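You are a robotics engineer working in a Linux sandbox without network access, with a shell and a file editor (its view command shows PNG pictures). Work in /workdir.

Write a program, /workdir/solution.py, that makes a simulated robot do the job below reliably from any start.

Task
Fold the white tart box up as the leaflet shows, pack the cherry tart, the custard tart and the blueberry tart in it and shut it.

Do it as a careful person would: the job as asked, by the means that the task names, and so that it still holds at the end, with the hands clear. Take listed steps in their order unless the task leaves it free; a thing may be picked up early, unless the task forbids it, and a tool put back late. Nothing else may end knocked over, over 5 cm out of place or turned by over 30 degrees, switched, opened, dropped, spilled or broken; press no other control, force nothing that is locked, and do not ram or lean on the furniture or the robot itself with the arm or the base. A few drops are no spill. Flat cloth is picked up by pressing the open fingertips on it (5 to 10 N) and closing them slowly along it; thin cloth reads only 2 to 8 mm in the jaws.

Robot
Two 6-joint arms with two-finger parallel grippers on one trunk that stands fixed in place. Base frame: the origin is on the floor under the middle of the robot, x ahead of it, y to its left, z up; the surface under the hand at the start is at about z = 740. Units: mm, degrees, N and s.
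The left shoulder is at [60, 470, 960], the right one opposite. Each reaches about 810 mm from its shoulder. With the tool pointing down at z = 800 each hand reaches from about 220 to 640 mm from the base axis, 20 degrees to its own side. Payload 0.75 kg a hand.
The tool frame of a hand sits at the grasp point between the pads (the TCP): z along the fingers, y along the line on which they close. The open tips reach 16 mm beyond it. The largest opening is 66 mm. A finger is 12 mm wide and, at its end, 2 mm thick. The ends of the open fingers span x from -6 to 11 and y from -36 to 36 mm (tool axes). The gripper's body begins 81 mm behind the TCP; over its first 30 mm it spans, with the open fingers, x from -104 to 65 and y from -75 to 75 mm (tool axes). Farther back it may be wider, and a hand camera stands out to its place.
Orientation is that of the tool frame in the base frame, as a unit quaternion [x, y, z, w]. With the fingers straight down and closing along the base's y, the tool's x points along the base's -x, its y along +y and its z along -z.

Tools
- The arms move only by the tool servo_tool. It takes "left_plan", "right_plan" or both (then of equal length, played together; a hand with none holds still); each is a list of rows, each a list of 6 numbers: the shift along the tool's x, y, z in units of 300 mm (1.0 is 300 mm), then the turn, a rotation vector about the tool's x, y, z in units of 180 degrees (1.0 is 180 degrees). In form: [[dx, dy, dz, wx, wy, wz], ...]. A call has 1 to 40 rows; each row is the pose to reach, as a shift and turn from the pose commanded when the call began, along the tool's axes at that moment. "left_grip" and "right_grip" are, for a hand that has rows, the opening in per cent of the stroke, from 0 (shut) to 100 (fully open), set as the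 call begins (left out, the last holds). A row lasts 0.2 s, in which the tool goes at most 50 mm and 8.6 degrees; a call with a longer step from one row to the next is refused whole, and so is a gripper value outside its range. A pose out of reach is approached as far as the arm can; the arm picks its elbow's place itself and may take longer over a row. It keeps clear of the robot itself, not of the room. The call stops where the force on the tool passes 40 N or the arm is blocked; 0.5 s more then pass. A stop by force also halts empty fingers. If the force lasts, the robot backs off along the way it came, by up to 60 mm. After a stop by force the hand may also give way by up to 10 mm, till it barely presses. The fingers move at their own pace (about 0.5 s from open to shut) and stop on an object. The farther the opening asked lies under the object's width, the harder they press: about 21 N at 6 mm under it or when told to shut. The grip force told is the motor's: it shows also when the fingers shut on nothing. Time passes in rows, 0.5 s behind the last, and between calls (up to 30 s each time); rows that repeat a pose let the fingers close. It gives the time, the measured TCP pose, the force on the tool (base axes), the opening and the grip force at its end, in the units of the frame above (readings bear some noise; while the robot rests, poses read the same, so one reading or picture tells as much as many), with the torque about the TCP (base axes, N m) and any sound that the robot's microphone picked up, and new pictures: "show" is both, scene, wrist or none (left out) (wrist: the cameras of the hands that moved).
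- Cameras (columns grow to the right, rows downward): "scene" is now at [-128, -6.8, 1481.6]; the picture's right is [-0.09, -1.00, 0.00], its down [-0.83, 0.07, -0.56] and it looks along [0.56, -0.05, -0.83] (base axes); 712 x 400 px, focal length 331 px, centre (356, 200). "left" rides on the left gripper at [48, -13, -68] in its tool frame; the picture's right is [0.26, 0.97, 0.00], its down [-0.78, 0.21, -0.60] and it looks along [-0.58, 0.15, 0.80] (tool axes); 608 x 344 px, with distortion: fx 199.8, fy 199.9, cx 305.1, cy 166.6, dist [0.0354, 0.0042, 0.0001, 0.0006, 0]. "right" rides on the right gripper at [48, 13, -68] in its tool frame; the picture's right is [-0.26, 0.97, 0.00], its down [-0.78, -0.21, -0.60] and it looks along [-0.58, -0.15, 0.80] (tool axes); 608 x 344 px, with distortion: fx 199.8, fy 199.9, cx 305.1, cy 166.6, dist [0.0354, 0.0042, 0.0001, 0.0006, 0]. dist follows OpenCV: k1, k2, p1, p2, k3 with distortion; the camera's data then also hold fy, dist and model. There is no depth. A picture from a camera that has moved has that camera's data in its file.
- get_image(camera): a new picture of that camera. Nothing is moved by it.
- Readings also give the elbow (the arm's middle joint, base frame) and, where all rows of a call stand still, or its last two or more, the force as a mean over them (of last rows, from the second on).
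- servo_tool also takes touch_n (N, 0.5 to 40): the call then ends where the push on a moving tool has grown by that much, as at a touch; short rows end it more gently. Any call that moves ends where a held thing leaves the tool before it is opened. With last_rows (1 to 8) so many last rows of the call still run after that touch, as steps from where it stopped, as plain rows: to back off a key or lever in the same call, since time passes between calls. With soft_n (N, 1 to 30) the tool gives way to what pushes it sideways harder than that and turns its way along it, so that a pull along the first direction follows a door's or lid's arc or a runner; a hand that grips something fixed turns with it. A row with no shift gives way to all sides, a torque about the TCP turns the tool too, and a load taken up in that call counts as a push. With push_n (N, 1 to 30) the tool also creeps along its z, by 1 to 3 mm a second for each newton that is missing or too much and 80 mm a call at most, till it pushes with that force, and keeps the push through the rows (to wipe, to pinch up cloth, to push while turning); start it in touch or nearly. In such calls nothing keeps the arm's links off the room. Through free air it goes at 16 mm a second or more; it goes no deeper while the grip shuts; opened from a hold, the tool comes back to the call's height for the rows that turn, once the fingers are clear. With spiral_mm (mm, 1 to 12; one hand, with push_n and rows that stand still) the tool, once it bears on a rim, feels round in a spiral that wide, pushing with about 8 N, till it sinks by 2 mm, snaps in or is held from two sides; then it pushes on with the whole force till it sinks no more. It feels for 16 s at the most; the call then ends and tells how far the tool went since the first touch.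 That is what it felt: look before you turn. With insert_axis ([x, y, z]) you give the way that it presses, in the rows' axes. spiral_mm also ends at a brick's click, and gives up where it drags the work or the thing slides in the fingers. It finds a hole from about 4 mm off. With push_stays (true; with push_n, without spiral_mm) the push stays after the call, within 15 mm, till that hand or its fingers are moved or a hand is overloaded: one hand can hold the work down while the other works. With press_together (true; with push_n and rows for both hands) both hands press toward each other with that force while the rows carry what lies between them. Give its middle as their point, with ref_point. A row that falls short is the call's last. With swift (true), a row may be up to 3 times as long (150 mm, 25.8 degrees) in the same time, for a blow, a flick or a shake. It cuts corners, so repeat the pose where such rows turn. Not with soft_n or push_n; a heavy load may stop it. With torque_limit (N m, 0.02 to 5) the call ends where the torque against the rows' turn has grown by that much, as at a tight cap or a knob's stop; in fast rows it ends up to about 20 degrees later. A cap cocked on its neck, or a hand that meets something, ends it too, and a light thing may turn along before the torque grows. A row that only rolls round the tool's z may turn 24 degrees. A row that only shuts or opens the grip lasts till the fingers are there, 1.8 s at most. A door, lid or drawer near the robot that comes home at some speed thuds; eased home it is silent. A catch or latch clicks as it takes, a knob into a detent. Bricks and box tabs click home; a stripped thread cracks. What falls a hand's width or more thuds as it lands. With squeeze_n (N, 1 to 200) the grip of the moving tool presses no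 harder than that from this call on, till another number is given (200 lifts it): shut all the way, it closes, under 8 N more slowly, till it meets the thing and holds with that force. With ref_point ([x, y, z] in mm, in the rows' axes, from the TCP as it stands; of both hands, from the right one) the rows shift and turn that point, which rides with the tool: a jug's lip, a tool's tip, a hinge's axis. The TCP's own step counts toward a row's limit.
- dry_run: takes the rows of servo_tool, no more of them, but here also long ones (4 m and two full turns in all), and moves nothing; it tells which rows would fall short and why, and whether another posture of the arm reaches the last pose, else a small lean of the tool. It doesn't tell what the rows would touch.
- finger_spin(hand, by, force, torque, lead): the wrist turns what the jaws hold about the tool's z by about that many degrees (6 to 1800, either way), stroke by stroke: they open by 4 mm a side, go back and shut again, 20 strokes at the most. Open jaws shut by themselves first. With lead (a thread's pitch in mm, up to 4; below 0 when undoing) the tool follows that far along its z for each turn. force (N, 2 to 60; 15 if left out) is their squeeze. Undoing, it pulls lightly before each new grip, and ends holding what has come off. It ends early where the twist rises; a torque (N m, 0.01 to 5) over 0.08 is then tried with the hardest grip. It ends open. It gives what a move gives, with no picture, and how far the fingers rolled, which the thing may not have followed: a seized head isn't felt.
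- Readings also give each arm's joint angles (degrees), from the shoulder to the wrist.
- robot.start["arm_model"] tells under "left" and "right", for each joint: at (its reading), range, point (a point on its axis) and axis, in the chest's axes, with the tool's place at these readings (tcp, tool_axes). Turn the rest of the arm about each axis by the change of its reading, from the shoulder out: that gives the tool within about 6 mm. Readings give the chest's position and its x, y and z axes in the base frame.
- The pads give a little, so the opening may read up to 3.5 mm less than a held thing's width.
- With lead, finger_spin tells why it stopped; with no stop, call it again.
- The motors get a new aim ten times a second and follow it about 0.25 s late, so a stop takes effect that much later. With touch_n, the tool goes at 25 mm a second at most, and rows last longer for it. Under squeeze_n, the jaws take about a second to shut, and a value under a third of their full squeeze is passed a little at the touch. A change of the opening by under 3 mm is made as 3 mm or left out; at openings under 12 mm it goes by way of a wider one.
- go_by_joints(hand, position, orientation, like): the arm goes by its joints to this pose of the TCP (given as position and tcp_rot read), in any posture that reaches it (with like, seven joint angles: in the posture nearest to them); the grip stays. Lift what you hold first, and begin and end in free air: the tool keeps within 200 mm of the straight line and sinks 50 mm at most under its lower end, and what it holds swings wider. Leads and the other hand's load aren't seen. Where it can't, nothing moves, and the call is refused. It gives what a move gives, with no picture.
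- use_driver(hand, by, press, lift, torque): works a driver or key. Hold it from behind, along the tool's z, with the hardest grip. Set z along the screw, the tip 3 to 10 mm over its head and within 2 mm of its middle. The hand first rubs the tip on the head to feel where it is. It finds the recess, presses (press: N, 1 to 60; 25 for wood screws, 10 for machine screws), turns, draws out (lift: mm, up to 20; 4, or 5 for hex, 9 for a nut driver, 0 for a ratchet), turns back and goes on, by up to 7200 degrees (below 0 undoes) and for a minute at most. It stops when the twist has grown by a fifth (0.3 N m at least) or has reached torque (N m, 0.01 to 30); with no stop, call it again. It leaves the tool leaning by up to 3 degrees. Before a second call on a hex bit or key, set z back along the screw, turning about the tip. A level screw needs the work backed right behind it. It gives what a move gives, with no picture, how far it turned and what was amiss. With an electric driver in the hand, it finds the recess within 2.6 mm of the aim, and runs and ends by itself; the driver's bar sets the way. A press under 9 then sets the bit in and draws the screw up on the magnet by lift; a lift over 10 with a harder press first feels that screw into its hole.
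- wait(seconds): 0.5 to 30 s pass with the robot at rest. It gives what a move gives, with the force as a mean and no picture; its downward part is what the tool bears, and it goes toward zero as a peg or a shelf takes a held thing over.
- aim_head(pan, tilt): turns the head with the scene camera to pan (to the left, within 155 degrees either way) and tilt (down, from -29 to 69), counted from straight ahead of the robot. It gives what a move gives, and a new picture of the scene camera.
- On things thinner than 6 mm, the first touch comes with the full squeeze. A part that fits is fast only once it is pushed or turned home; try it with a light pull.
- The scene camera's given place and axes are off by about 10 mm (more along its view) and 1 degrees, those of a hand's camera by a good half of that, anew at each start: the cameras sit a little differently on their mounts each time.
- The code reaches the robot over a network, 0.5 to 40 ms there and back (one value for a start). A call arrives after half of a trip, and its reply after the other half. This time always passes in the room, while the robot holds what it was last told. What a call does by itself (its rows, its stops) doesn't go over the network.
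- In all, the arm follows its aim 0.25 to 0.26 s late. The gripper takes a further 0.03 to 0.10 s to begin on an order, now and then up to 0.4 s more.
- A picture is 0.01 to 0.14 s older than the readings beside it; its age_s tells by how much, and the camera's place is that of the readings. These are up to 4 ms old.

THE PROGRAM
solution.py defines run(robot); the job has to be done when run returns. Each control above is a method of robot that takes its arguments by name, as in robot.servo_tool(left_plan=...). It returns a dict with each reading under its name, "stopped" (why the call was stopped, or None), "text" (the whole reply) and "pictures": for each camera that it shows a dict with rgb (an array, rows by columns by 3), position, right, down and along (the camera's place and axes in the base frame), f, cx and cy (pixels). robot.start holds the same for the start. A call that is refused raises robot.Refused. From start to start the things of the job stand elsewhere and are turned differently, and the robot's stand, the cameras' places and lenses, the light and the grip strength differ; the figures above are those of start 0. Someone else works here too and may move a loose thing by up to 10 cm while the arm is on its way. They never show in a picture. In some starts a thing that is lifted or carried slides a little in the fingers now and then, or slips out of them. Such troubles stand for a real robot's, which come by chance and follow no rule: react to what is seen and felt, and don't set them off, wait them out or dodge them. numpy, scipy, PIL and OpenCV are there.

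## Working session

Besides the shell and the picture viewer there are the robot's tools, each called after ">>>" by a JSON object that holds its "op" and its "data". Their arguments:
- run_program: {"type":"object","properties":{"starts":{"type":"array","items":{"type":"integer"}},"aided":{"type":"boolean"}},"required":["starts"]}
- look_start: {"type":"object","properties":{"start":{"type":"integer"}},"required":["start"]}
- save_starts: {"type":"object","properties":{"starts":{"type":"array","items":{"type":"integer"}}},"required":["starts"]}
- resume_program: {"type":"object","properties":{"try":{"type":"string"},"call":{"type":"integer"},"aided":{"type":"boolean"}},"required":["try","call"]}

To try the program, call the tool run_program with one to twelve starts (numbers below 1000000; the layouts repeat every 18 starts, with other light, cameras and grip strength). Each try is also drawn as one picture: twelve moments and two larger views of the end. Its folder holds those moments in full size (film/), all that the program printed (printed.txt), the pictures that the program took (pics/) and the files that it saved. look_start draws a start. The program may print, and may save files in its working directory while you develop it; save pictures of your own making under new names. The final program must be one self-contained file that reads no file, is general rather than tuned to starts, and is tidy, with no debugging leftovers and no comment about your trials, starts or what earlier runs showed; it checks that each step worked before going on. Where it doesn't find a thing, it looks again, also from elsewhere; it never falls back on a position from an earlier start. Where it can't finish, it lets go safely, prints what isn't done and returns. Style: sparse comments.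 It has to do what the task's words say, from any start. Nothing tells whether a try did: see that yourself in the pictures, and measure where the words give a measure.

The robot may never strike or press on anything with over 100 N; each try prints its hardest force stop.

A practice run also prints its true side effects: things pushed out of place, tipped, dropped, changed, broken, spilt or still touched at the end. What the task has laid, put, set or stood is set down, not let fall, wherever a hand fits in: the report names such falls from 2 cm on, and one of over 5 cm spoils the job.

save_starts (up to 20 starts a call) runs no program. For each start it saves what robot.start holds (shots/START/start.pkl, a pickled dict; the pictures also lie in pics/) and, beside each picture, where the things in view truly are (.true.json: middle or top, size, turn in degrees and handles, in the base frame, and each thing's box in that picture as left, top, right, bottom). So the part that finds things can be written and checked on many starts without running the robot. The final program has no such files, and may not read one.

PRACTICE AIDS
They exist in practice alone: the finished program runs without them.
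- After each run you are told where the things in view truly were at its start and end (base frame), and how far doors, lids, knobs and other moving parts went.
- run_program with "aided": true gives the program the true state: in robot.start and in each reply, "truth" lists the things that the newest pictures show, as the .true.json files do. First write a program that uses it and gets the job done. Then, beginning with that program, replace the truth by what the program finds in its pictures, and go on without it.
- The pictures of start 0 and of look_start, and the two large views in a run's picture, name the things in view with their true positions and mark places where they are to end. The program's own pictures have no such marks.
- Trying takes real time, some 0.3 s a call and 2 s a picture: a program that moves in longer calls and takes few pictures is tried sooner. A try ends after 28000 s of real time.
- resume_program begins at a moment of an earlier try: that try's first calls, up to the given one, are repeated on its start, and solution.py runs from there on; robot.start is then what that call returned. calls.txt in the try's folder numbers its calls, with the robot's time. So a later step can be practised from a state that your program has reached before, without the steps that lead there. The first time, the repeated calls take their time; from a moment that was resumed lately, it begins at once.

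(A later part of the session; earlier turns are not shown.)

View /workdir/work/a.png

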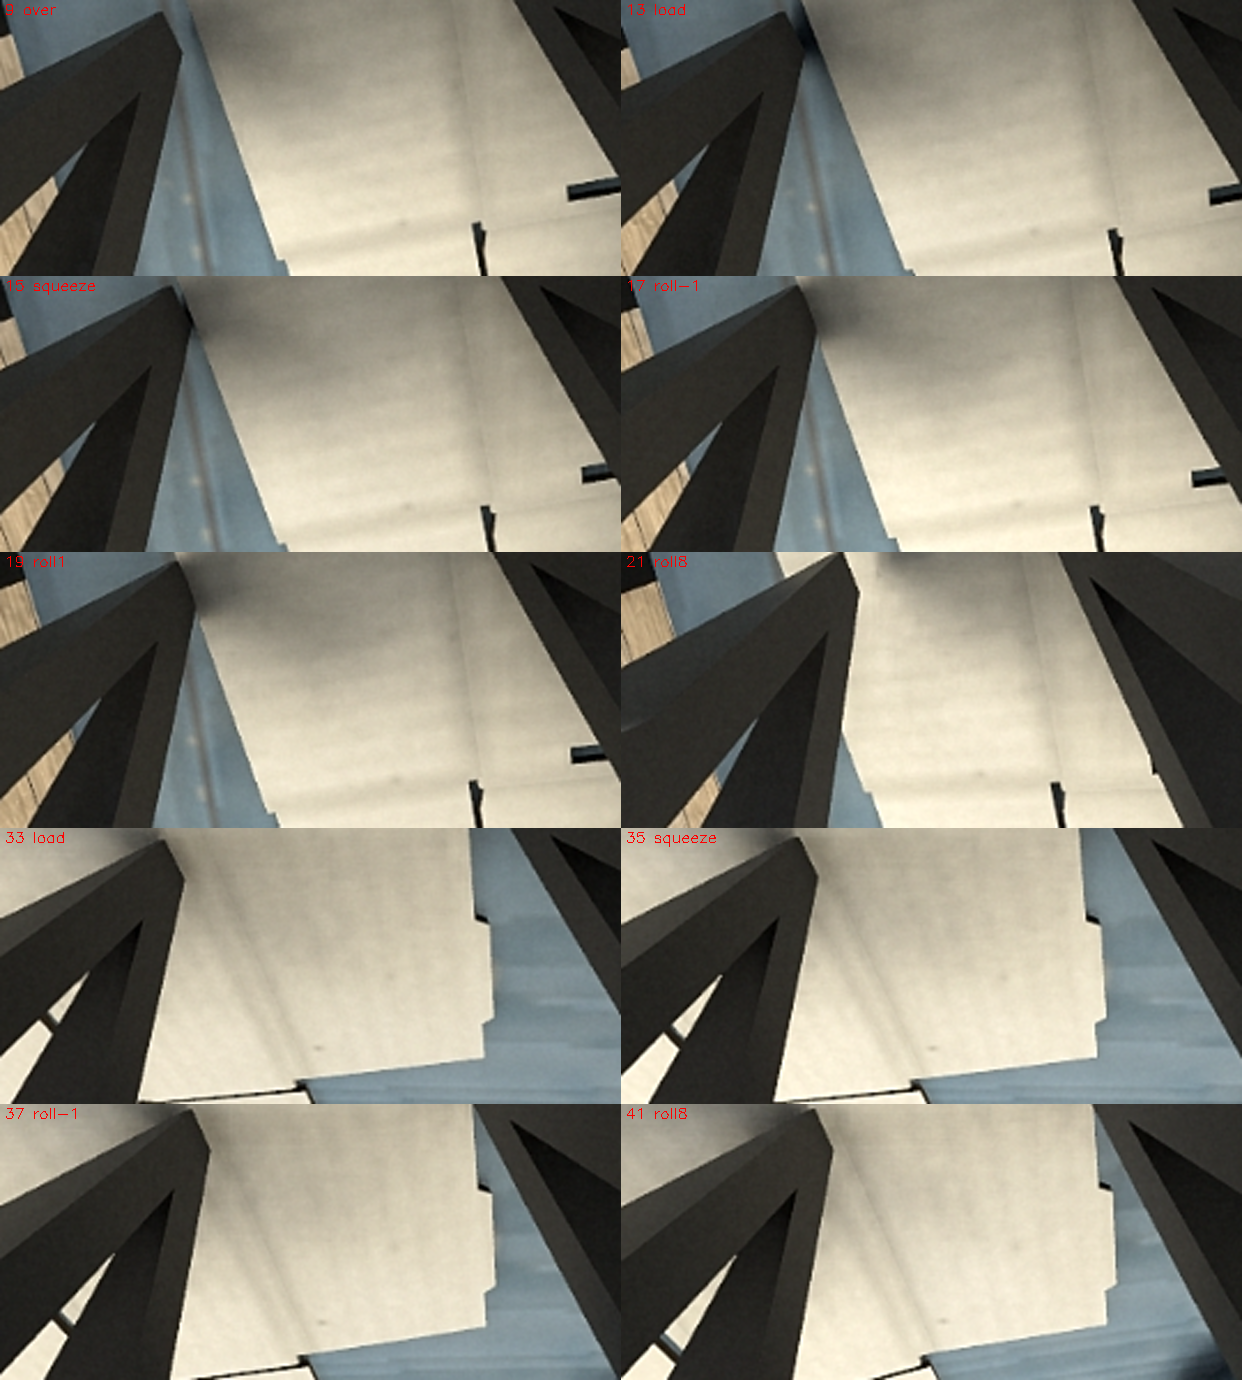

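```bash
cd /workdir; wc -l src/*.py work/*.py; cat work/mk.sh
```

```text
  342 src/a_base.py
   77 src/b_box.py
  233 src/d_job.py
   39 src/dev.py
   21 src/s.py
   49 src/x1.py
   60 work/clear.py
   42 work/e1.py
    4 work/fake.py
   20 work/geo.py
   13 work/kin.py
   66 work/lib0.py
  183 work/lib1.py
   22 work/map.py
   17 work/show.py
   25 work/t1.py
   66 work/t2.py
   29 work/t3.py
    7 work/t4.py
   15 work/t5.py
   17 work/t6.py
   32 work/t7.py
   11 work/tr.py
   54 work/vis0.py
   45 work/vis1.py
    8 work/zoom.py
 1497 total
cd /workdir; cat src/a_base.py src/b_box.py $( [ -f src/c_see.py ] && echo src/c_see.py ) src/d_job.py src/dev.py src/x1.py src/s.py > solution.py
```

```bash
cd /workdir; cat src/a_base.py src/b_box.py
```

```text
import cv2
import numpy as np
from scipy.ndimage import map_coordinates
from scipy.spatial.transform import Rotation

rad, deg, norm = np.radians, np.degrees, np.linalg.norm
TABLE = 740.
SIGN = {'left': -1, 'right': 1}
OTHER = {'left': 'right', 'right': 'left'}
TIP = np.array([2.5, 0, 15.5])


class Failed(Exception):
    pass


# ---------------------------------------------------------------- poses

def unit(v):
    return np.asarray(v, float) / norm(v)


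def cos(a):
    return np.cos(rad(a))


def sin(a):
    return np.sin(rad(a))


def rx(a):
    return np.array([[1, 0, 0], [0, cos(a), -sin(a)], [0, sin(a), cos(a)]])


def ry(a):
    return np.array([[cos(a), 0, sin(a)], [0, 1, 0], [-sin(a), 0, cos(a)]])


def rz(a):
    return np.array([[cos(a), -sin(a), 0], [sin(a), cos(a), 0], [0, 0, 1]])


def rotv(v):
    return cv2.Rodrigues(rad(np.asarray(v, float)))[0]


def logr(R):
    return deg(Rotation.from_matrix(R).as_rotvec())


def pose(R=np.eye(3), p=(0, 0, 0)):
    T = np.eye(4)
    T[:3, :3], T[:3, 3] = R, p
    return T


def shift(*d):
    return pose(p=d)


def inv(T):
    return pose(T[:3, :3].T, -T[:3, :3].T @ T[:3, 3])


def tf(T, P):
    return np.asarray(P, float) @ T[:3, :3].T + T[:3, 3]


def place(R, p, at=TIP):
    """The pose with orientation R whose point `at` lies at p."""
    return pose(R, np.asarray(p, float) - R @ np.asarray(at, float))


def blend(A, B, t, at=TIP):
    R = A[:3, :3] @ rotv(logr(A[:3, :3].T @ B[:3, :3]) * t)
    return place(R, tf(A, at) * (1 - t) + tf(B, at) * t, at)


def apart(A, B, at=TIP):
    return norm(tf(A, at) - tf(B, at)), norm(logr(A[:3, :3].T @ B[:3, :3]))


def flat_pose(x, y, yaw):
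    return pose(rz(yaw), [x, y, TABLE])


def yaw_of(T):
    return deg(np.arctan2(T[1, 0], T[0, 0]))


def wrap(a):
    return (a + 180) % 360 - 180


DOWN = ry(180)


# ---------------------------------------------------------------- arms

Q_MIN = np.array([-175, -104, 2, -175, -105, -175])
Q_MAX = np.array([175, 70, 178, 175, 126, 175])
STIFFNESS = np.array([.75, 3.5, 3.6, .8, 1.9, .2])  # N m per degree


def shoulder(hand):
    return np.array([60, -470. * SIGN[hand], 960])


def chain(hand, q):
    """Tool pose, and a point and the axis of each joint."""
    s, p0 = SIGN[hand], shoulder(hand)
    R1 = rz(s * q[0])
    R2 = R1 @ ry(q[1])
    R3 = R2 @ ry(q[2])
    R4 = R3 @ rz(s * q[3])
    R5 = R4 @ ry(q[4])
    R6 = R5 @ rz(s * q[5])
    p1 = p0 + R2 @ [59.55, 0, 300]
    p2 = p1 + R3[:, 2] * 300
    axes = np.array([[0, 0, s], R1[:, 1], R2[:, 1], s * R3[:, 2], R4[:, 1], s * R5[:, 2]])
    return pose(R6, p2 + R6[:, 2] * 199.8), np.array([p0, p0, p1, p2, p2, p2]), axes


def fk(hand, q):
    return chain(hand, q)[0]


def ik(hand, T):
    s = SIGN[hand]
    w = T[:3, 3] - T[:3, 2] * 199.8 - shoulder(hand)
    upper, kink = np.hypot(59.55, 300), np.arctan2(59.55, 300)
    c = (w @ w - upper ** 2 - 300 ** 2) / (600 * upper)
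    if abs(c) > 1:
        return None
    bend = np.arccos(c)
    rise = np.arctan2(np.hypot(w[0], w[1]), w[2]) - np.arctan2(300 * np.sin(bend), upper + 300 * c)
    q1, q2, q3 = deg([np.arctan2(w[1], w[0]), rise - kink, bend + kink])
    M = (rz(q1) @ ry(q2 + q3)).T @ T[:3, :3]
    q4, q5, q6 = deg([np.arctan2(M[1, 2], M[0, 2]), np.arccos(np.clip(M[2, 2], -1, 1)),
                      np.arctan2(M[2, 1], -M[2, 0])])
    return np.array([s * q1, q2, q3, s * q4, q5, s * q6])


def joint_margin(hand, T):
    q = ik(hand, T)
    return -99 if q is None else min((q - Q_MIN).min(), (Q_MAX - q).min())


def gravity_torque(hand, q):
    T, P, A = chain(hand, q)
    masses = ((P[0] + P[2]) / 2, .8, 1), ((P[2] + P[3]) / 2, .8, 2), (tf(T, [-8, 0, -130]), .9, 5)
    return sum(m * (np.arange(6) <= last) * (A * np.cross(p - P, [0, 0, -.00981])).sum(1)
               for p, m, last in masses)


def read_pose(reply, hand):
    return pose(Rotation.from_quat(reply[hand + '_tcp_rot']).as_matrix(), reply[hand + '_position'])


class Arm:
    """One arm: where it truly is, and what to command so that it gets to a goal."""

    def __init__(self, hand):
        self.hand = hand
        self.cal = np.zeros(18)  # joint offsets, sag per N m, camera mount
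        # A joint trails its command by a constant, by its weight, and by friction.
        self.lag = np.c_[np.zeros(6), [0, .05, 0, 0, 0, 0], [.15, .5, .45, .15, .4, .25], [0, .04, .04, 0, 0, 0]]
        spread = ([.05, 0, .1, 0], [.2, .05, .2, .03], [.2, .08, .2, .05], [.1, .3, .1, 0], [.1, .3, .2, 0],
                  [.1, 0, .1, 0])
        self.lag_cov = np.array([np.diag(np.square(s)) for s in spread])
        self.sense = np.zeros(6)
        self.load = np.zeros(6)
        self.command = self.goal = None

    def read(self, reply):
        self.q = np.delete(reply[self.hand + '_joint angles'], 2).astype(float)
        told = read_pose(reply, self.hand)
        for _ in range(2):
            T, P, A = chain(self.hand, self.q)
            J = np.r_[np.cross(A, T[:3, 3] - P).T, A.T * 100]
            miss = np.r_[told[:3, 3] - T[:3, 3], 100 * rad(logr(told[:3, :3] @ T[:3, :3].T))]
            self.q += deg(np.linalg.solve(J.T @ J + np.eye(6) * 100, J.T @ miss))
        self.width = reply[self.hand + '_gripper_width']
        self.force = np.array(reply.get(self.hand + '_mean force', reply[self.hand + '_force']))

    def error(self, q, cal=None):
        cal = self.cal if cal is None else cal
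        return cal[:6] + cal[6:12] * gravity_torque(self.hand, q)

    @property
    def pose(self):
        return fk(self.hand, self.q + self.error(self.q))

    def solve(self, T):
        q = ik(self.hand, T)
        if q is None:
            raise Failed('a pose is out of reach')
        return q - self.error(q)

    def lag_terms(self, q):
        G = gravity_torque(self.hand, q)
        return np.c_[np.ones(6), G, -self.sense, -self.sense * abs(G)]

    def give(self, q, load):
        """How far the joints yield to a force (load[:3]) exerted at a tool point (load[3:])."""
        T, P, A = chain(self.hand, q)
        return np.cross(A, tf(T, load[3:]) - P) @ load[:3] / 1000 / STIFFNESS

    def commands(self, path, load, free):
        """Poses to command along a path, and the joints that end up sliding."""
        pressing = load[:3].any()
        loaded = pressing or self.load[:3].any()
        last = self.q if free else self.solve(self.goal)
        run, out = np.zeros(6), []
        for i, T in enumerate(path):
            q = self.solve(T)
            step, last, t = q - last, q, (i + 1) / len(path)
            self.sense = np.clip(self.sense * (.5 if pressing else 1) + step / (.1 if loaded else .05), -1, 1)
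            run = np.where(run * step > 0, run + step, step)
            give = self.give(q, self.load) * (1 - t) + self.give(q, load) * t
            out.append(fk(self.hand, q - (self.lag_terms(q) * self.lag).sum(1) + give))
        self.goal, self.load = path[-1], load
        return out, abs(run) > .6

    def learn(self, sliding):
        terms, seen = self.lag_terms(self.q), self.q - ik(self.hand, self.command)
        for j in np.flatnonzero(sliding):
            P, h = self.lag_cov[j], terms[j]
            gain = P @ h / (h @ P @ h + .01)
            self.lag[j] += gain * np.clip(seen[j] - h @ self.lag[j], -.6, .6)
            P += np.diag([.0005, 0, .0005, 0]) - np.outer(gain, h @ P)


class Stopped(Failed):
    pass


def divide(start, path, step, turn, at=TIP, least=1):
    out = []
    for T in path:
        far, angle = apart(start, T, at)
        n = int(max(least, np.ceil(far / step - 1e-6), np.ceil(angle / turn - 1e-6)))
        out += [blend(start, T, (i + 1) / n, at) for i in range(n)]
        start = T
    return out


class Mover:
    def __init__(self, robot):
        self.robot = robot
        self.arm = {hand: Arm(hand) for hand in SIGN}
        self.take(robot.start)

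    def take(self, reply):
        self.reply = reply
        for arm in self.arm.values():
            arm.read(reply)
        return reply

    def anchor(self, hand):
        """Make the commanded pose known by commanding the present one."""
        arm = self.arm[hand]
        T = fk(hand, arm.q)
        self.take(self.robot.go_by_joints(hand=hand, position=T[:3, 3].tolist(),
                                          orientation=Rotation.from_matrix(T[:3, :3]).as_quat().tolist(),
                                          like=np.insert(arm.q, 2, 0).tolist()))
        arm.command, arm.goal, arm.load = T, arm.pose, np.zeros(6)

    def go(self, hand, *path, step=25, turn=6, rows=1, hold=0, free=True, grip=None, press=None, at=TIP, **options):
        """Lead the hand through true poses; press is a downward force at the tool point `at`."""
        arm = self.arm[hand]
        load = arm.load if press is None else np.r_[0, 0, -press, at]
        free = free and not load[:3].any() and not arm.load[:3].any()
        commands, sliding = arm.commands(divide(arm.goal, path, step, turn, least=rows), load, free)
        plan = divide(arm.command, commands, 48, 8.3, at=(0, 0, 0)) + commands[-1:] * hold
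        if grip is not None:
            options[hand + '_grip'] = float(np.clip(grip / .66, 0, 100))
        for i in range(0, len(plan), 40):
            part = [inv(arm.command) @ T for T in plan[i:i + 40]]
            options[hand + '_plan'] = [(D[:3, 3] / 300).tolist() + (logr(D[:3, :3]) / 180).tolist() for D in part]
            reply = self.take(self.robot.servo_tool(**options))
            arm.command = plan[i:i + 40][-1]
            if reply['stopped'] or 'out of reach' in reply['text']:
                arm.command, arm.goal, arm.load = read_pose(reply, hand), arm.pose, np.zeros(6)
                raise Stopped('the %s hand was stopped (%s)' % (hand, reply['stopped'] or 'out of reach'))
        if free:
            arm.learn(sliding)

    def miss(self, hand, at=TIP):
        arm = self.arm[hand]
        return tf(arm.pose, at) - tf(arm.goal, at)

    def settle(self, hand, tolerance=.8):
        for _ in range(3):
            if norm(self.miss(hand)) > tolerance:
                self.go(hand, self.arm[hand].goal)

    def insist(self, hand, at=TIP, limit=12, tolerance=1.):
        """Push on until a tool point is where it should be, against what resists it."""
        arm = self.arm[hand]
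        goal, extra = arm.goal, np.zeros(3)
        for _ in range(4):
            miss = tf(goal, at) - tf(arm.pose, at)
            if norm(miss) < tolerance or norm(extra) > limit - .1:
                break
            extra += miss
            extra *= min(1, limit / norm(extra))
            self.go(hand, shift(*extra) @ goal, free=False, rows=2)

    def rise(self, hand, height, **options):
        T = self.arm[hand].goal
        self.go(hand, shift(0, 0, max(0, TABLE + height - tf(T, TIP)[2])) @ T, **options)


# ---------------------------------------------------------------- clearance

def hand_blocks(hand, width):
    """The gripper as blocks (low corner, high corner) in the tool frame."""
    w, y = width / 2, 13 * SIGN[hand]
    blocks = [[(-37, -75, -108), (17, 75, -78)], [(-40, -35, -215), (30, 35, -108)],
              [(17, y - 22, -110), (65, y + 22, -66)], [(-118, -25, -145), (-37, 25, -95)]]
    for back, front, half, thick in ((0, 15.5, 7, 5), (-16, 0, 13, 11), (-36, -16, 20, 18), (-78, -36, 28, 26)):
        blocks += [[(-half, w, back), (half, w + thick, front)], [(-half, -w - thick, back), (half, -w, front)]]
    return np.array(blocks, float)


GRID = np.stack(np.meshgrid(*[[0, .5, 1]] * 3), -1).reshape(-1, 1, 3)
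DECK = np.array([[(-400, -605, 0), (185, 605, 833)]], float)


def block_points(blocks):
    return (blocks[:, 0] + GRID * (blocks[:, 1] - blocks[:, 0])).reshape(-1, 3)


def block_gap(blocks, points):
    outside = np.maximum(blocks[:, None, 0] - points, points - blocks[:, None, 1])
    return (norm(np.maximum(outside, 0), axis=-1) + np.minimum(outside.max(-1), 0)).min()


def forearm(hand, T):
    _, P, _ = chain(hand, ik(hand, T))
    return np.linspace(P[2], P[3], 8)


# ---------------------------------------------------------------- the box

# Blank frame: origin under the middle of the base, x to the front wall, y to the far side.
CARD = 3.


def mirrored(half):
    half = np.array(half, float)
    return np.vstack([half, half[::-1] * [1, -1]])


def make_panels():
    """name: (parent, crease frame with y outward, outline on the flat blank)"""
    def crease(x, y, outward):
        return pose(rz(outward - 90), [x, y, CARD / 2])

    panels = {
        'base': (None, None, mirrored([(89.1, 84), (-89, 84)])),
        'front': ('base', crease(89.1, 0, 0), mirrored([(142.3, 85.2), (89.1, 85.2)])),
        'top': ('front', crease(142.3, 0, 0), mirrored([(149, 81.3), (142.3, 81.3)])),
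        'inner': ('top', crease(149, 0, 0),
                  mirrored([(200, 27), (203, 30), (203, 61), (200, 64), (200, 78.6), (149, 81.3)])),
        'back': ('base', crease(-89, 0, 180), mirrored([(-89, 84), (-142, 84)])),
        'lid': ('back', crease(-142, 0, 180), mirrored([(-142, 79.4), (-310.4, 79.4)])),
        'flap': ('lid', crease(-310.4, 0, 180), mirrored([(-310.4, 75), (-356, 63.5)]))}
    side = np.array([(86.3, 84), (86.3, 137.2), (-86.3, 137.2), (-86.3, 84)])
    ear = np.array([(85.7, 87), (145.7, 87), (145.7, 125.3), (125.5, 135.1), (85.7, 135.1)])
    wing = np.array([(-148.5, 79.4), (-150, 87), (-158, 99.5), (-174, 112), (-197.5, 124.7), (-286.5, 124.7),
                     (-304, 79.4)])
    for name, s in (('near', -1), ('far', 1)):
        panels[name + ' side'] = ('base', crease(0, 84 * s, 90 * s), (side * [1, s])[::s])
        panels[name + ' wing'] = ('lid', crease(-242, 79.4 * s, 90 * s), (wing * [1, s])[::s])
        for end, e in (('front', 1), ('back', -1)):
            panels['%s %s ear' % (name, end)] = (name + ' side', crease(85.7 * e, 111 * s, 90 - 90 * e),
                                                 (ear * [e, s])[::e * s])
    return panels


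PANELS = make_panels()
CREASES = list(PANELS)[1:]


def length_of(name):
    _, crease, outline = PANELS[name]
    return tf(inv(crease), np.c_[outline, np.zeros(len(outline))])[:, 1].max()


def along_outline(outline, spacing):
    return np.vstack([np.linspace(a, b, int(norm(b - a) / spacing) + 1, endpoint=False)
                      for a, b in zip(outline, np.roll(outline, -1, 0))])


RIMS = {name: along_outline(np.c_[p[2], np.full(len(p[2]), CARD / 2)], 12) for name, p in PANELS.items()}


class Box:
    def __init__(self, base):
        self.base = base
        self.angle = dict.fromkeys(CREASES, 0.)

    def frames(self):
        """For each panel, the pose that takes it from the flat blank to the room."""
        out = {'base': self.base}
        for name in CREASES:
            parent, crease, _ = PANELS[name]
            out[name] = out[parent] @ crease @ pose(rx(self.angle[name])) @ inv(crease)
        return out

    def crease(self, name):
        return self.frames()[PANELS[name][0]] @ PANELS[name][1]

    def standing(self, but=()):
        """Points on the rims of the panels that stand off the table."""
        P = np.vstack([tf(F, RIMS[name]) for name, F in self.frames().items() if name not in but] + [[0, 0, 1e4]])
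        return P[P[:, 2] > TABLE + 8]
```

```bash
cd /workdir; cat src/d_job.py src/dev.py src/x1.py src/s.py
```

```text
# ---------------------------------------------------------------- the job

OPEN = 66.
PARK = {'left': place(DOWN, [330, 400, 930]), 'right': place(DOWN, [330, -400, 930])}


def fingertip(side, width=OPEN):
    return TIP + [0, side * width / 2, 0]


class Job(Mover):
    def __init__(self, robot):
        super().__init__(robot)
        self.box = None
        self.touching = ()

    def ease(self, hand, path, width):
        """How much room the tightest pose of a path leaves; under 0 it is too tight."""
        joints = [ik(hand, T) for T in path]
        if any(q is None for q in joints) or abs(np.diff(joints + joints[-1:], axis=0)).max() > 150:
            return -999
        limit = min(min((q - Q_MIN).min(), (Q_MAX - q).min(), q[4] - 8) for q in joints)
        other = self.arm[OTHER[hand]]
        own, theirs = hand_blocks(hand, width), hand_blocks(other.hand, other.width)
        points, their_points = block_points(own), tf(other.goal, block_points(theirs))
        their_arm, card = forearm(other.hand, other.goal), self.box.standing(self.touching)
        room = [4 * (limit - 7) if limit > 1 else limit - 100]
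        for T in path:
            back, there = inv(T), tf(T, points)
            room += [block_gap(own, tf(back, their_points)) - 30, block_gap(own, tf(back, their_arm)) - 65,
                     block_gap(theirs, tf(inv(other.goal), there)) - 30, block_gap(DECK, there) - 25,
                     block_gap(theirs, tf(inv(other.goal), forearm(hand, T))) - 65,
                     tf(T, block_points(own[:4]))[:, 2].min() - TABLE - 15,
                     2 * (block_gap(own, tf(back, card)) - 8)]
        return min(room)

    def choose(self, hand, choices, width):
        """The index of the first choice (a list of poses) with room enough, else of the roomiest."""
        rooms = []
        for path in choices:
            rooms.append(self.ease(hand, path, width))
            if rooms[-1] >= 0:
                break
        if max(rooms) < -27:
            raise Failed('the %s hand finds no room for its work' % hand)
        return int(np.argmax(rooms))

    def swing(self, hand, T, **options):
        """Go to T through free air, by way of the hand's own side or from higher up if need be."""
        start = self.arm[hand].goal
        home = tf(PARK[hand], TIP)

        def leg(A, B):
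            a, b = ik(hand, A), ik(hand, B)
            if a is None or b is None:
                return [B]
            n = int(max(abs(b - a).max() / 7, apart(A, B)[0] / 40)) + 1
            return [place(fk(hand, q)[:3, :3], p) for q, p in
                    zip(np.linspace(a, b, n + 1)[1:], np.linspace(tf(A, TIP), tf(B, TIP), n + 1)[1:])]

        def drawn_back(A, share, up):
            p, q = tf(A, TIP), ik(hand, A)
            p = p + (home - p) * share + [0, 0, up]
            turn = deg(np.arctan2(*(p - shoulder(hand))[1::-1])) - SIGN[hand] * q[0]
            return place(rz(turn) @ A[:3, :3], p)

        if ik(hand, T) is None:
            raise Failed('a pose is out of reach')
        routes = [[]] + [[drawn_back(start, s, up), drawn_back(T, s, up)]
                         for s, up in ((.25, 20), (0, 70), (.5, 30), (1, 0), (.3, 130))]
        paths = [sum((leg(A, B) for A, B in zip([start] + route, route + [T])), []) for route in routes]
        touching, self.touching = self.touching, ()
        path = paths[self.choose(hand, [p[1:-1:2] or p for p in paths], OPEN)]
        self.touching = touching
        self.go(hand, *path, step=45, turn=8, **options)

    def park(self, hand):
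        self.rise(hand, 100)
        self.swing(hand, PARK[hand])

    def hover(self, hand, T, height=100, **options):
        self.rise(hand, height)
        self.swing(hand, shift(0, 0, TABLE + height - tf(T, TIP)[2]) @ T, **options)

    def hold(self, hand, x, slant=30, force=15):
        """Pin the base to the table with shut fingers, the hand leaning away along the blank."""
        away = SIGN[hand]
        T = self.box.base @ place(ry(away * slant) @ DOWN @ rz(180 * (away < 0)), [x, 0, CARD + 2])
        self.hover(hand, T, grip=0, squeeze_n=200)
        self.go(hand, shift(0, 0, 5) @ T)
        self.settle(hand, 1.5)
        self.go(hand, T, press=force, rows=4)

    def let_go(self, hand):
        arm = self.arm[hand]
        self.go(hand, shift(0, 0, 4) @ arm.goal, press=0, rows=3)
        self.go(hand, arm.goal @ shift(0, 0, -60))
        self.park(hand)

    def edge_frame(self, name, along):
        return self.box.crease(name) @ shift(along, 0, -CARD / 2)

    def stance(self, hand, name, along, spots):
        """How the hand stands at a panel's edge: the closing line across the crease, the back of the hand
        turned from the other hand, leaning along the crease as far as the reach needs."""
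        E = self.edge_frame(name, along)
        to_shoulder = np.sign(E[:3, 0] @ (shoulder(hand) - E[:3, 3]))
        first = -1 if E[:3, 0] @ (shoulder(OTHER[hand]) - shoulder(hand)) > 0 else 1
        options = [(flip, ry(lean * to_shoulder) @ DOWN @ rz(90 - 90 * flip))
                   for flip in (first, -first) for lean in (0, 8, 16, 24, 30)]
        choices = [[E @ place(rx(roll) @ R, [0, y, z], fingertip(flip)) for y, z, roll in spots] for flip, R in options]
        return options[self.choose(hand, choices, OPEN)]

    def lift_edge(self, hand, name, along, reach=None):
        """Raise a panel off the table: one fingertip stands behind the crease, the other presses on the
        panel's edge from outside and lifts it as the hand rolls."""
        arm, L = self.arm[hand], reach or length_of(name)
        self.touching = (name, 'inner')
        flip, R = self.stance(hand, name, along, [(L + 4, 0, -4), (L + 4, 100, 0), (L - 11, 45, 36)])

        def at(roll, width, z):
            return self.edge_frame(name, along) @ place(rx(roll) @ R, [0, L - 62, z], fingertip(-flip, width))

        self.hover(hand, at(-4, OPEN, 0), grip=OPEN)
        self.go(hand, at(-4, OPEN, 30))
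        self.look()
        self.go(hand, at(-4, OPEN, 9), step=8)
        self.settle(hand)
        self.go(hand, at(-4, OPEN, 3.5), press=11, rows=4)
        E, pivot = self.edge_frame(name, along), tf(arm.pose, fingertip(-flip))
        level = deg(np.arcsin(flip * arm.pose[2, 1]))

        def rolled(roll, width):
            return place(E[:3, :3] @ rx(roll) @ R, pivot, fingertip(-flip, width))

        self.go(hand, rolled(level, OPEN), press=20, at=fingertip(-flip, OPEN * .6), rows=3)
        self.go(hand, rolled(level, 61), grip=0, squeeze_n=7, hold=2)
        width = arm.width
        for roll in (10, 22, 36):
            if arm.width < width - 8 or width < 50:
                break
            self.go(hand, rolled(roll, width), turn=3, press=20, at=fingertip(-flip, width))
        self.go(hand, shift(0, 0, 3) @ arm.goal, press=0, rows=2)
        roll = deg(np.arcsin(flip * arm.pose[2, 1]))
        self.go(hand, at(roll, OPEN, 15), at(roll, OPEN, 30), at(0, OPEN, 70), grip=OPEN)

    def fold_over(self, hand, name, along, angle, seconds, dip=0):
        """Push a raised panel round its crease with the flat of one open finger."""
        arm, L, rest = self.arm[hand], length_of(name), self.box.angle[name]
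        spots = [(L * cos(rest) + 9, max(5, L * sin(rest) - 14), -6)]
        for a in range(int(rest), 91, 10):
            spots.append((L * cos(a) + 1.5, max(5, L * sin(a) - 14), -6 + (6 + dip) * np.clip((a - 30) / 40, 0, 1)))
        radius = L - 12
        for a in np.arange(angle, 92, -6)[::-1]:
            spots.append((radius * cos(a) + 2 * sin(a), 1.5 + radius * sin(a) - 2 * cos(a), dip))
        self.touching = (name,)
        flip, R = self.stance(hand, name, along, [spots[0], spots[-1], (spots[0][0], 100, -6)])

        def at(y, z, roll):
            return self.edge_frame(name, along) @ place(rx(roll) @ R, [0, y, z], fingertip(flip))

        self.hover(hand, at(*spots[0]), 80, grip=OPEN)
        self.go(hand, at(*spots[0]), step=15)
        self.settle(hand, 1.5)
        self.go(hand, *[at(*spot) for spot in spots[1:]], step=8, free=False)
        self.insist(hand, fingertip(flip))
        self.peek(name)
        if seconds:
            self.take(self.robot.wait(seconds=seconds))
        back = [spot for spot in spots[::-2] if spot[0] < 0]
        self.go(hand, *[at(*spot) for spot in back], at(20, L - 8, 0), at(32, L + 25, 0), step=12, free=False)

    def fold_ear(self, hand, name, angle, seconds):
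        """Sweep an ear round its upright crease with the shut fingers."""
        E, radius = self.box.crease(name), 38
        up = np.sign(E[2, 0])
        spots = [tf(E, [up * 24, radius * cos(a), radius * sin(a)])
                 for a in np.linspace(self.box.angle[name] - 42, angle - 21, 15)]
        toward = (spots[7] - shoulder(hand))[:2]
        heading = deg(np.arctan2(toward[1], toward[0]))
        at = TIP - [0, 0, 20]
        choices = [[place(rz(heading) @ ry(-slant) @ DOWN @ rz(spin), p, at) for p in spots]
                   for slant in (8, 16, 24, 32) for spin in SIGN[hand] * np.array([-90, -135, -45, 0])]
        self.touching = (name,)
        path = choices[self.choose(hand, [[shift(0, 0, 60) @ c[0]] + c[::2] for c in choices], 0)]
        self.hover(hand, path[0], 90, grip=0, squeeze_n=200)
        self.go(hand, path[0])
        self.settle(hand, 2)
        self.go(hand, *path[1:], step=8, free=False)
        self.insist(hand, at, 6)
        self.peek(name)
        if seconds:
            self.take(self.robot.wait(seconds=seconds))
        self.go(hand, *path[-2:-7:-1], shift(0, 0, 45) @ path[-7], step=12, free=False)

    def lock_front(self):
        """Curl the front wall up, the inner wall over and down, and squeeze its tabs home."""
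        hand = 'right'

        def at(x, z, slant, width, finger, turn):
            side = finger * (1 if turn == 90 else -1)
            return self.box.base @ place(ry(slant) @ DOWN @ rz(turn), [x, 0, z], fingertip(side, width))

        self.touching = ('front', 'top', 'inner')
        turn = (90, -90)[self.choose(hand, [[at(215, 5, 35, 0, 1, t), at(91, 41, 0, 40, -1, t)] for t in (90, -90)], 40)]
        lead = lambda x, z, slant, width=0: at(x, z, slant, width, 1, turn)
        trail = lambda x, z, slant, width: at(x, z, slant, width, -1, turn)
        self.hover(hand, lead(218, 5, 35), grip=0, squeeze_n=200)
        self.go(hand, lead(218, 5, 35), step=15)
        self.settle(hand)
        self.go(hand, lead(192, 6, 35), lead(170, 32, 35), lead(140, 60, 38), lead(115, 76, 42), step=6, free=False)
        self.peek('raised')
        self.go(hand, lead(113, 78, 42, 55), grip=55, rows=3, free=False)
        self.go(hand, lead(80, 78, 42, 55), step=6, free=False)
        self.peek('80')
        self.go(hand, trail(91, 41, 42, 55), step=6, free=False)
        self.peek('trail')
        self.go(hand, trail(91, 41, 20, 48), grip=48, turn=4, free=False)
        self.peek('20')
        self.go(hand, trail(91, 38, 0, 42), grip=42, turn=4, free=False)
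        self.peek('0')
        self.go(hand, trail(91, 18, 0, 32), grip=32, step=5, free=False)
        self.peek('down')
        for width in (24, 17, 12):
            self.go(hand, trail(91, 18, 0, width), grip=width, rows=3, free=False, squeeze_n=15)
            self.peek('w%d' % width)
        self.go(hand, trail(91, 18, 0, 9), grip=0, rows=3, hold=3, free=False, squeeze_n=15)
        self.peek('shut')
        self.go(hand, trail(95, 18, 0, 20), grip=20, rows=3, free=False)
        self.peek('open')
        self.go(hand, trail(95, 90, 0, 20), free=False)


# ======== development hooks
import pickle, time
np.set_printoptions(precision=1, suppress=True, linewidth=220)
CAL8={'left':[0.92,1.39,-0.8,-3.39,0.55,-0.51, 0,-0.07,-0.03,0.22,0.05,0.32, -2.41,0.33,0.6,-0.31,0.16,0.21],
      'right':[-1.31,1.1,-1.33,2.53,1.46,-1.46, 0,-0.06,0.19,-0.44,0.33,0.22, -3.43,4.5,3.38,0.02,-0.72,-0.36]}
TRUE={'front':'front wall','top':'wall top','inner':'inner wall','back':'back wall','lid':'lid','flap':'lid flap'}
for n_,t_ in (('near','left'),('far','right')):
    TRUE.update({n_+' side':t_+' side',n_+' wing':t_+' lid wing',n_+' front ear':t_+' front ear',n_+' back ear':t_+' back ear'})
def short(n): return ''.join(w[0] for w in n.split()) if ' ' in n else n[:3]
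def true_box(things,box):
    th={t['name']:t for t in things}; src=[];dst=[]
    for n,t in TRUE.items():
        t=th.get('white tart box '+t)
        if t: box.angle[n]=t['now']
    b0=box.base; box.base=np.eye(4); F=box.frames(); box.base=b0
    for n in ('front','back','near side','far side','top','inner','lid','flap'):
        t=th.get('white tart box '+TRUE[n])
        if t and (PANELS[n][0]=='base' or abs(box.angle['back' if n in('lid','flap') else 'front'])<1 and abs(box.angle['lid'])<1):
            src.append(tf(F[n],PANELS[n][1][:3,3])[:2]); dst.append(t['pivot'][:2])
    if 'white tart box' in th: src.append([0,0]); dst.append(th['white tart box']['centre'][:2])
    if len(src)>1:
        s=np.array(src,float)@[1,1j]; d=np.array(dst,float)@[1,1j]; a=np.angle(((d-d.mean())*np.conj(s-s.mean())).sum()); c=d.mean()-s.mean()*np.exp(1j*a)
        box.base=flat_pose(c.real,c.imag,deg(a))
    return th
def say(box): return '(%.1f %.1f %.1f) '%(*box.base[:2,3],yaw_of(box.base))+' '.join('%s=%.0f'%(short(n),a) for n,a in box.angle.items() if abs(a)>.6)
class Spy:
    """wraps the robot: logs all replies"""
    def __init__(s,robot): s.r=robot; s.start=robot.start; s.log=[dict(robot.start)]; s.Refused=robot.Refused; s.job=None
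    def __getattr__(s,name):
        def call(**kw):
            r=getattr(s.r,name)(**kw); e=dict(r); e['call']=name; s.log.append(e)
            if s.job: e['cal']={h:a.cal.copy() for h,a in s.job.arm.items()}; e['goal']={h:a.goal for h,a in s.job.arm.items()}
            n=[l[:170] for l in r.get('text','').split('\n') if not l.startswith(('stops so','clock','left_','right_','chest','head','left joints','right joints','scene','left cam','right cam'))]
            if n and name!='get_image' or r.get('stopped'): print('  NOTE',len(s.log)-1,n,r.get('stopped'))
            return r
        return call
    def save(s): pickle.dump(s.log,open('log.pkl','wb'))

class Dev(Job):
    fake=False
    def truth(s,box,cams=('scene',)):
        th={}
        for c in cams: th.update(true_box(s.robot.get_image(camera=c)['truth'],box))
        return th
    def look(s,tag=None,**nominal):
        if s.fake:
            s.box.angle.update({k.replace('_',' '):v for k,v in nominal.items()})
            if tag: s.robot.report(tag)
            return
        s.truth(s.box)
        if tag: s.robot.log[-1]['tag']=tag; print('#',len(s.robot.log)-1,tag,say(s.box))
    def peek(s,tag):
        if s.fake: return
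        b=Box(s.box.base); b.angle=dict(s.box.angle); s.truth(b); s.robot.log[-1]['tag']=tag
        print('   ',len(s.robot.log)-1,tag,say(b),*['%s F%s m%s w%.0f'%(h[0],a.force.round(),s.miss(h).round(),a.width) for h,a in s.arm.items() if tf(a.pose,TIP)[2]<TABLE+110])
    def begin(s):
        for h,a in s.arm.items():
            if s.fake: a.lag*=0; a.lag_cov*=0; a.give=lambda q,l:np.zeros(6); a.learn=lambda x:None
            else: a.cal=np.array(CAL8[h])
            s.anchor(h)
        if not s.fake: s.box=Box(np.eye(4)); s.look('begin')
    def drag(s,goal):
        h='left'; spot=[-113,111,CARD]
        opts=[place(rz(a)@ry(0)@DOWN,spot) for a in (50,230,130,310)]
        for k in range(2):
            B=s.box.base; rel=opts[s.choose(h,[[blend(B@r,goal@r,t) for t in (0,.5,1)] for r in opts],50)]; T=B@rel
            s.hover(h,T,40 if k else 100,grip=50); s.go(h,shift(0,0,6)@T); s.settle(h); s.go(h,T,press=8,rows=3); s.peek('press')
            s.go(h,goal@rel,step=10,turn=3); s.peek('dragged'); s.insist(h); s.peek('insisted')
            s.arm[h].goal=s.arm[h].pose; s.go(h,shift(0,0,4)@s.arm[h].goal,press=0,rows=1); s.rise(h,40); s.look('drag')
    def lift(s,h,name,along,reach=None,see=None):
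        for k in range(3):
            s.lift_edge(h,name,along,reach); s.look('lift '+name,**{(see or name).replace(' ','_'):18})
            if s.box.angle[see or name]>8: break
    def sides(s):
        s.lift('left','far side',-65); s.park('left'); s.lift('right','near side',-20); s.lift('right','top',0,200-142.3,'inner')
        s.hold('right',55)
        s.fold_over('left','far side',-55,140,10); s.look('far side',far_side=85); s.park('left'); s.let_go('right')
        s.hold('left',-50); s.look()
        s.fold_over('right','near side',-55,140,10); s.look('near side',near_side=85)
    def ears(s,h,end):
        for n in ('far','near'):
            s.fold_ear(h,n+' '+end+' ear',145,4); s.look(n+' '+end+' ear',**{n+'_'+end+'_ear':85})
def run(robot):
    r=Spy(robot); j=Dev(r); r.job=j
    try: j.begin(); script(j)
    finally: r.save()
def trial(s,hand,name,along,lean,flip,sq,share,L=None):
    arm,L=s.arm[hand],L or length_of(name); E=s.edge_frame(name,along)
    R=ry(lean*np.sign(E[:3,0]@(shoulder(hand)-E[:3,3])))@DOWN@rz(90-90*flip)
    at=lambda roll,w,z,y=L-62:E@place(rx(roll)@R,[0,y,z],fingertip(-flip,w))
    def rep(tag):
        b=Box(s.box.base); s.truth(b,(hand,)); s.robot.log[-1]['tag']=tag; T=inv(E)@arm.pose
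        print(len(s.robot.log)-1,tag,tf(T,fingertip(flip,arm.width)),tf(T,fingertip(-flip,arm.width)),arm.width,s.reply[hand+'_finger_force'],arm.force,'blank',tf(inv(E),(b.base@inv(s.box.base)@E)[:3,3]),b.angle[name],b.angle['inner'])
    s.touching=(name,)
    s.hover(hand,at(-3,66,0),60,grip=66)
    s.go(hand,at(-4,66,15),at(-4,66,9),step=8,grip=66); s.settle(hand,1.2); rep('over')
    s.go(hand,at(-4,66,3.5),press=11,rows=4); rep('press')
    pivot=tf(arm.pose,fingertip(-flip)); level=deg(np.arcsin(flip*arm.pose[2,1]))
    rolled=lambda roll,w:place(E[:3,:3]@rx(roll)@R,pivot,fingertip(-flip,w))
    s.go(hand,rolled(level,66),press=20,at=fingertip(-flip,66*share),rows=3); rep('load')
    s.go(hand,rolled(level,61),grip=0,squeeze_n=sq,hold=2); w=arm.width; rep('squeeze')
    for roll in (-1,1,8):
        s.go(hand,rolled(roll,w),turn=3,press=20,at=fingertip(-flip,w)); rep('roll%d'%roll)
    s.go(hand,shift(0,0,3)@rolled(0,w),press=0,rows=3); s.go(hand,at(0,66,14),grip=66); s.look('after')
def script(s):
    trial(s,'right','near side',-20,16,-1,7,.6)
    trial(s,'right','top',0,0,1,7,.6,57.7)
```

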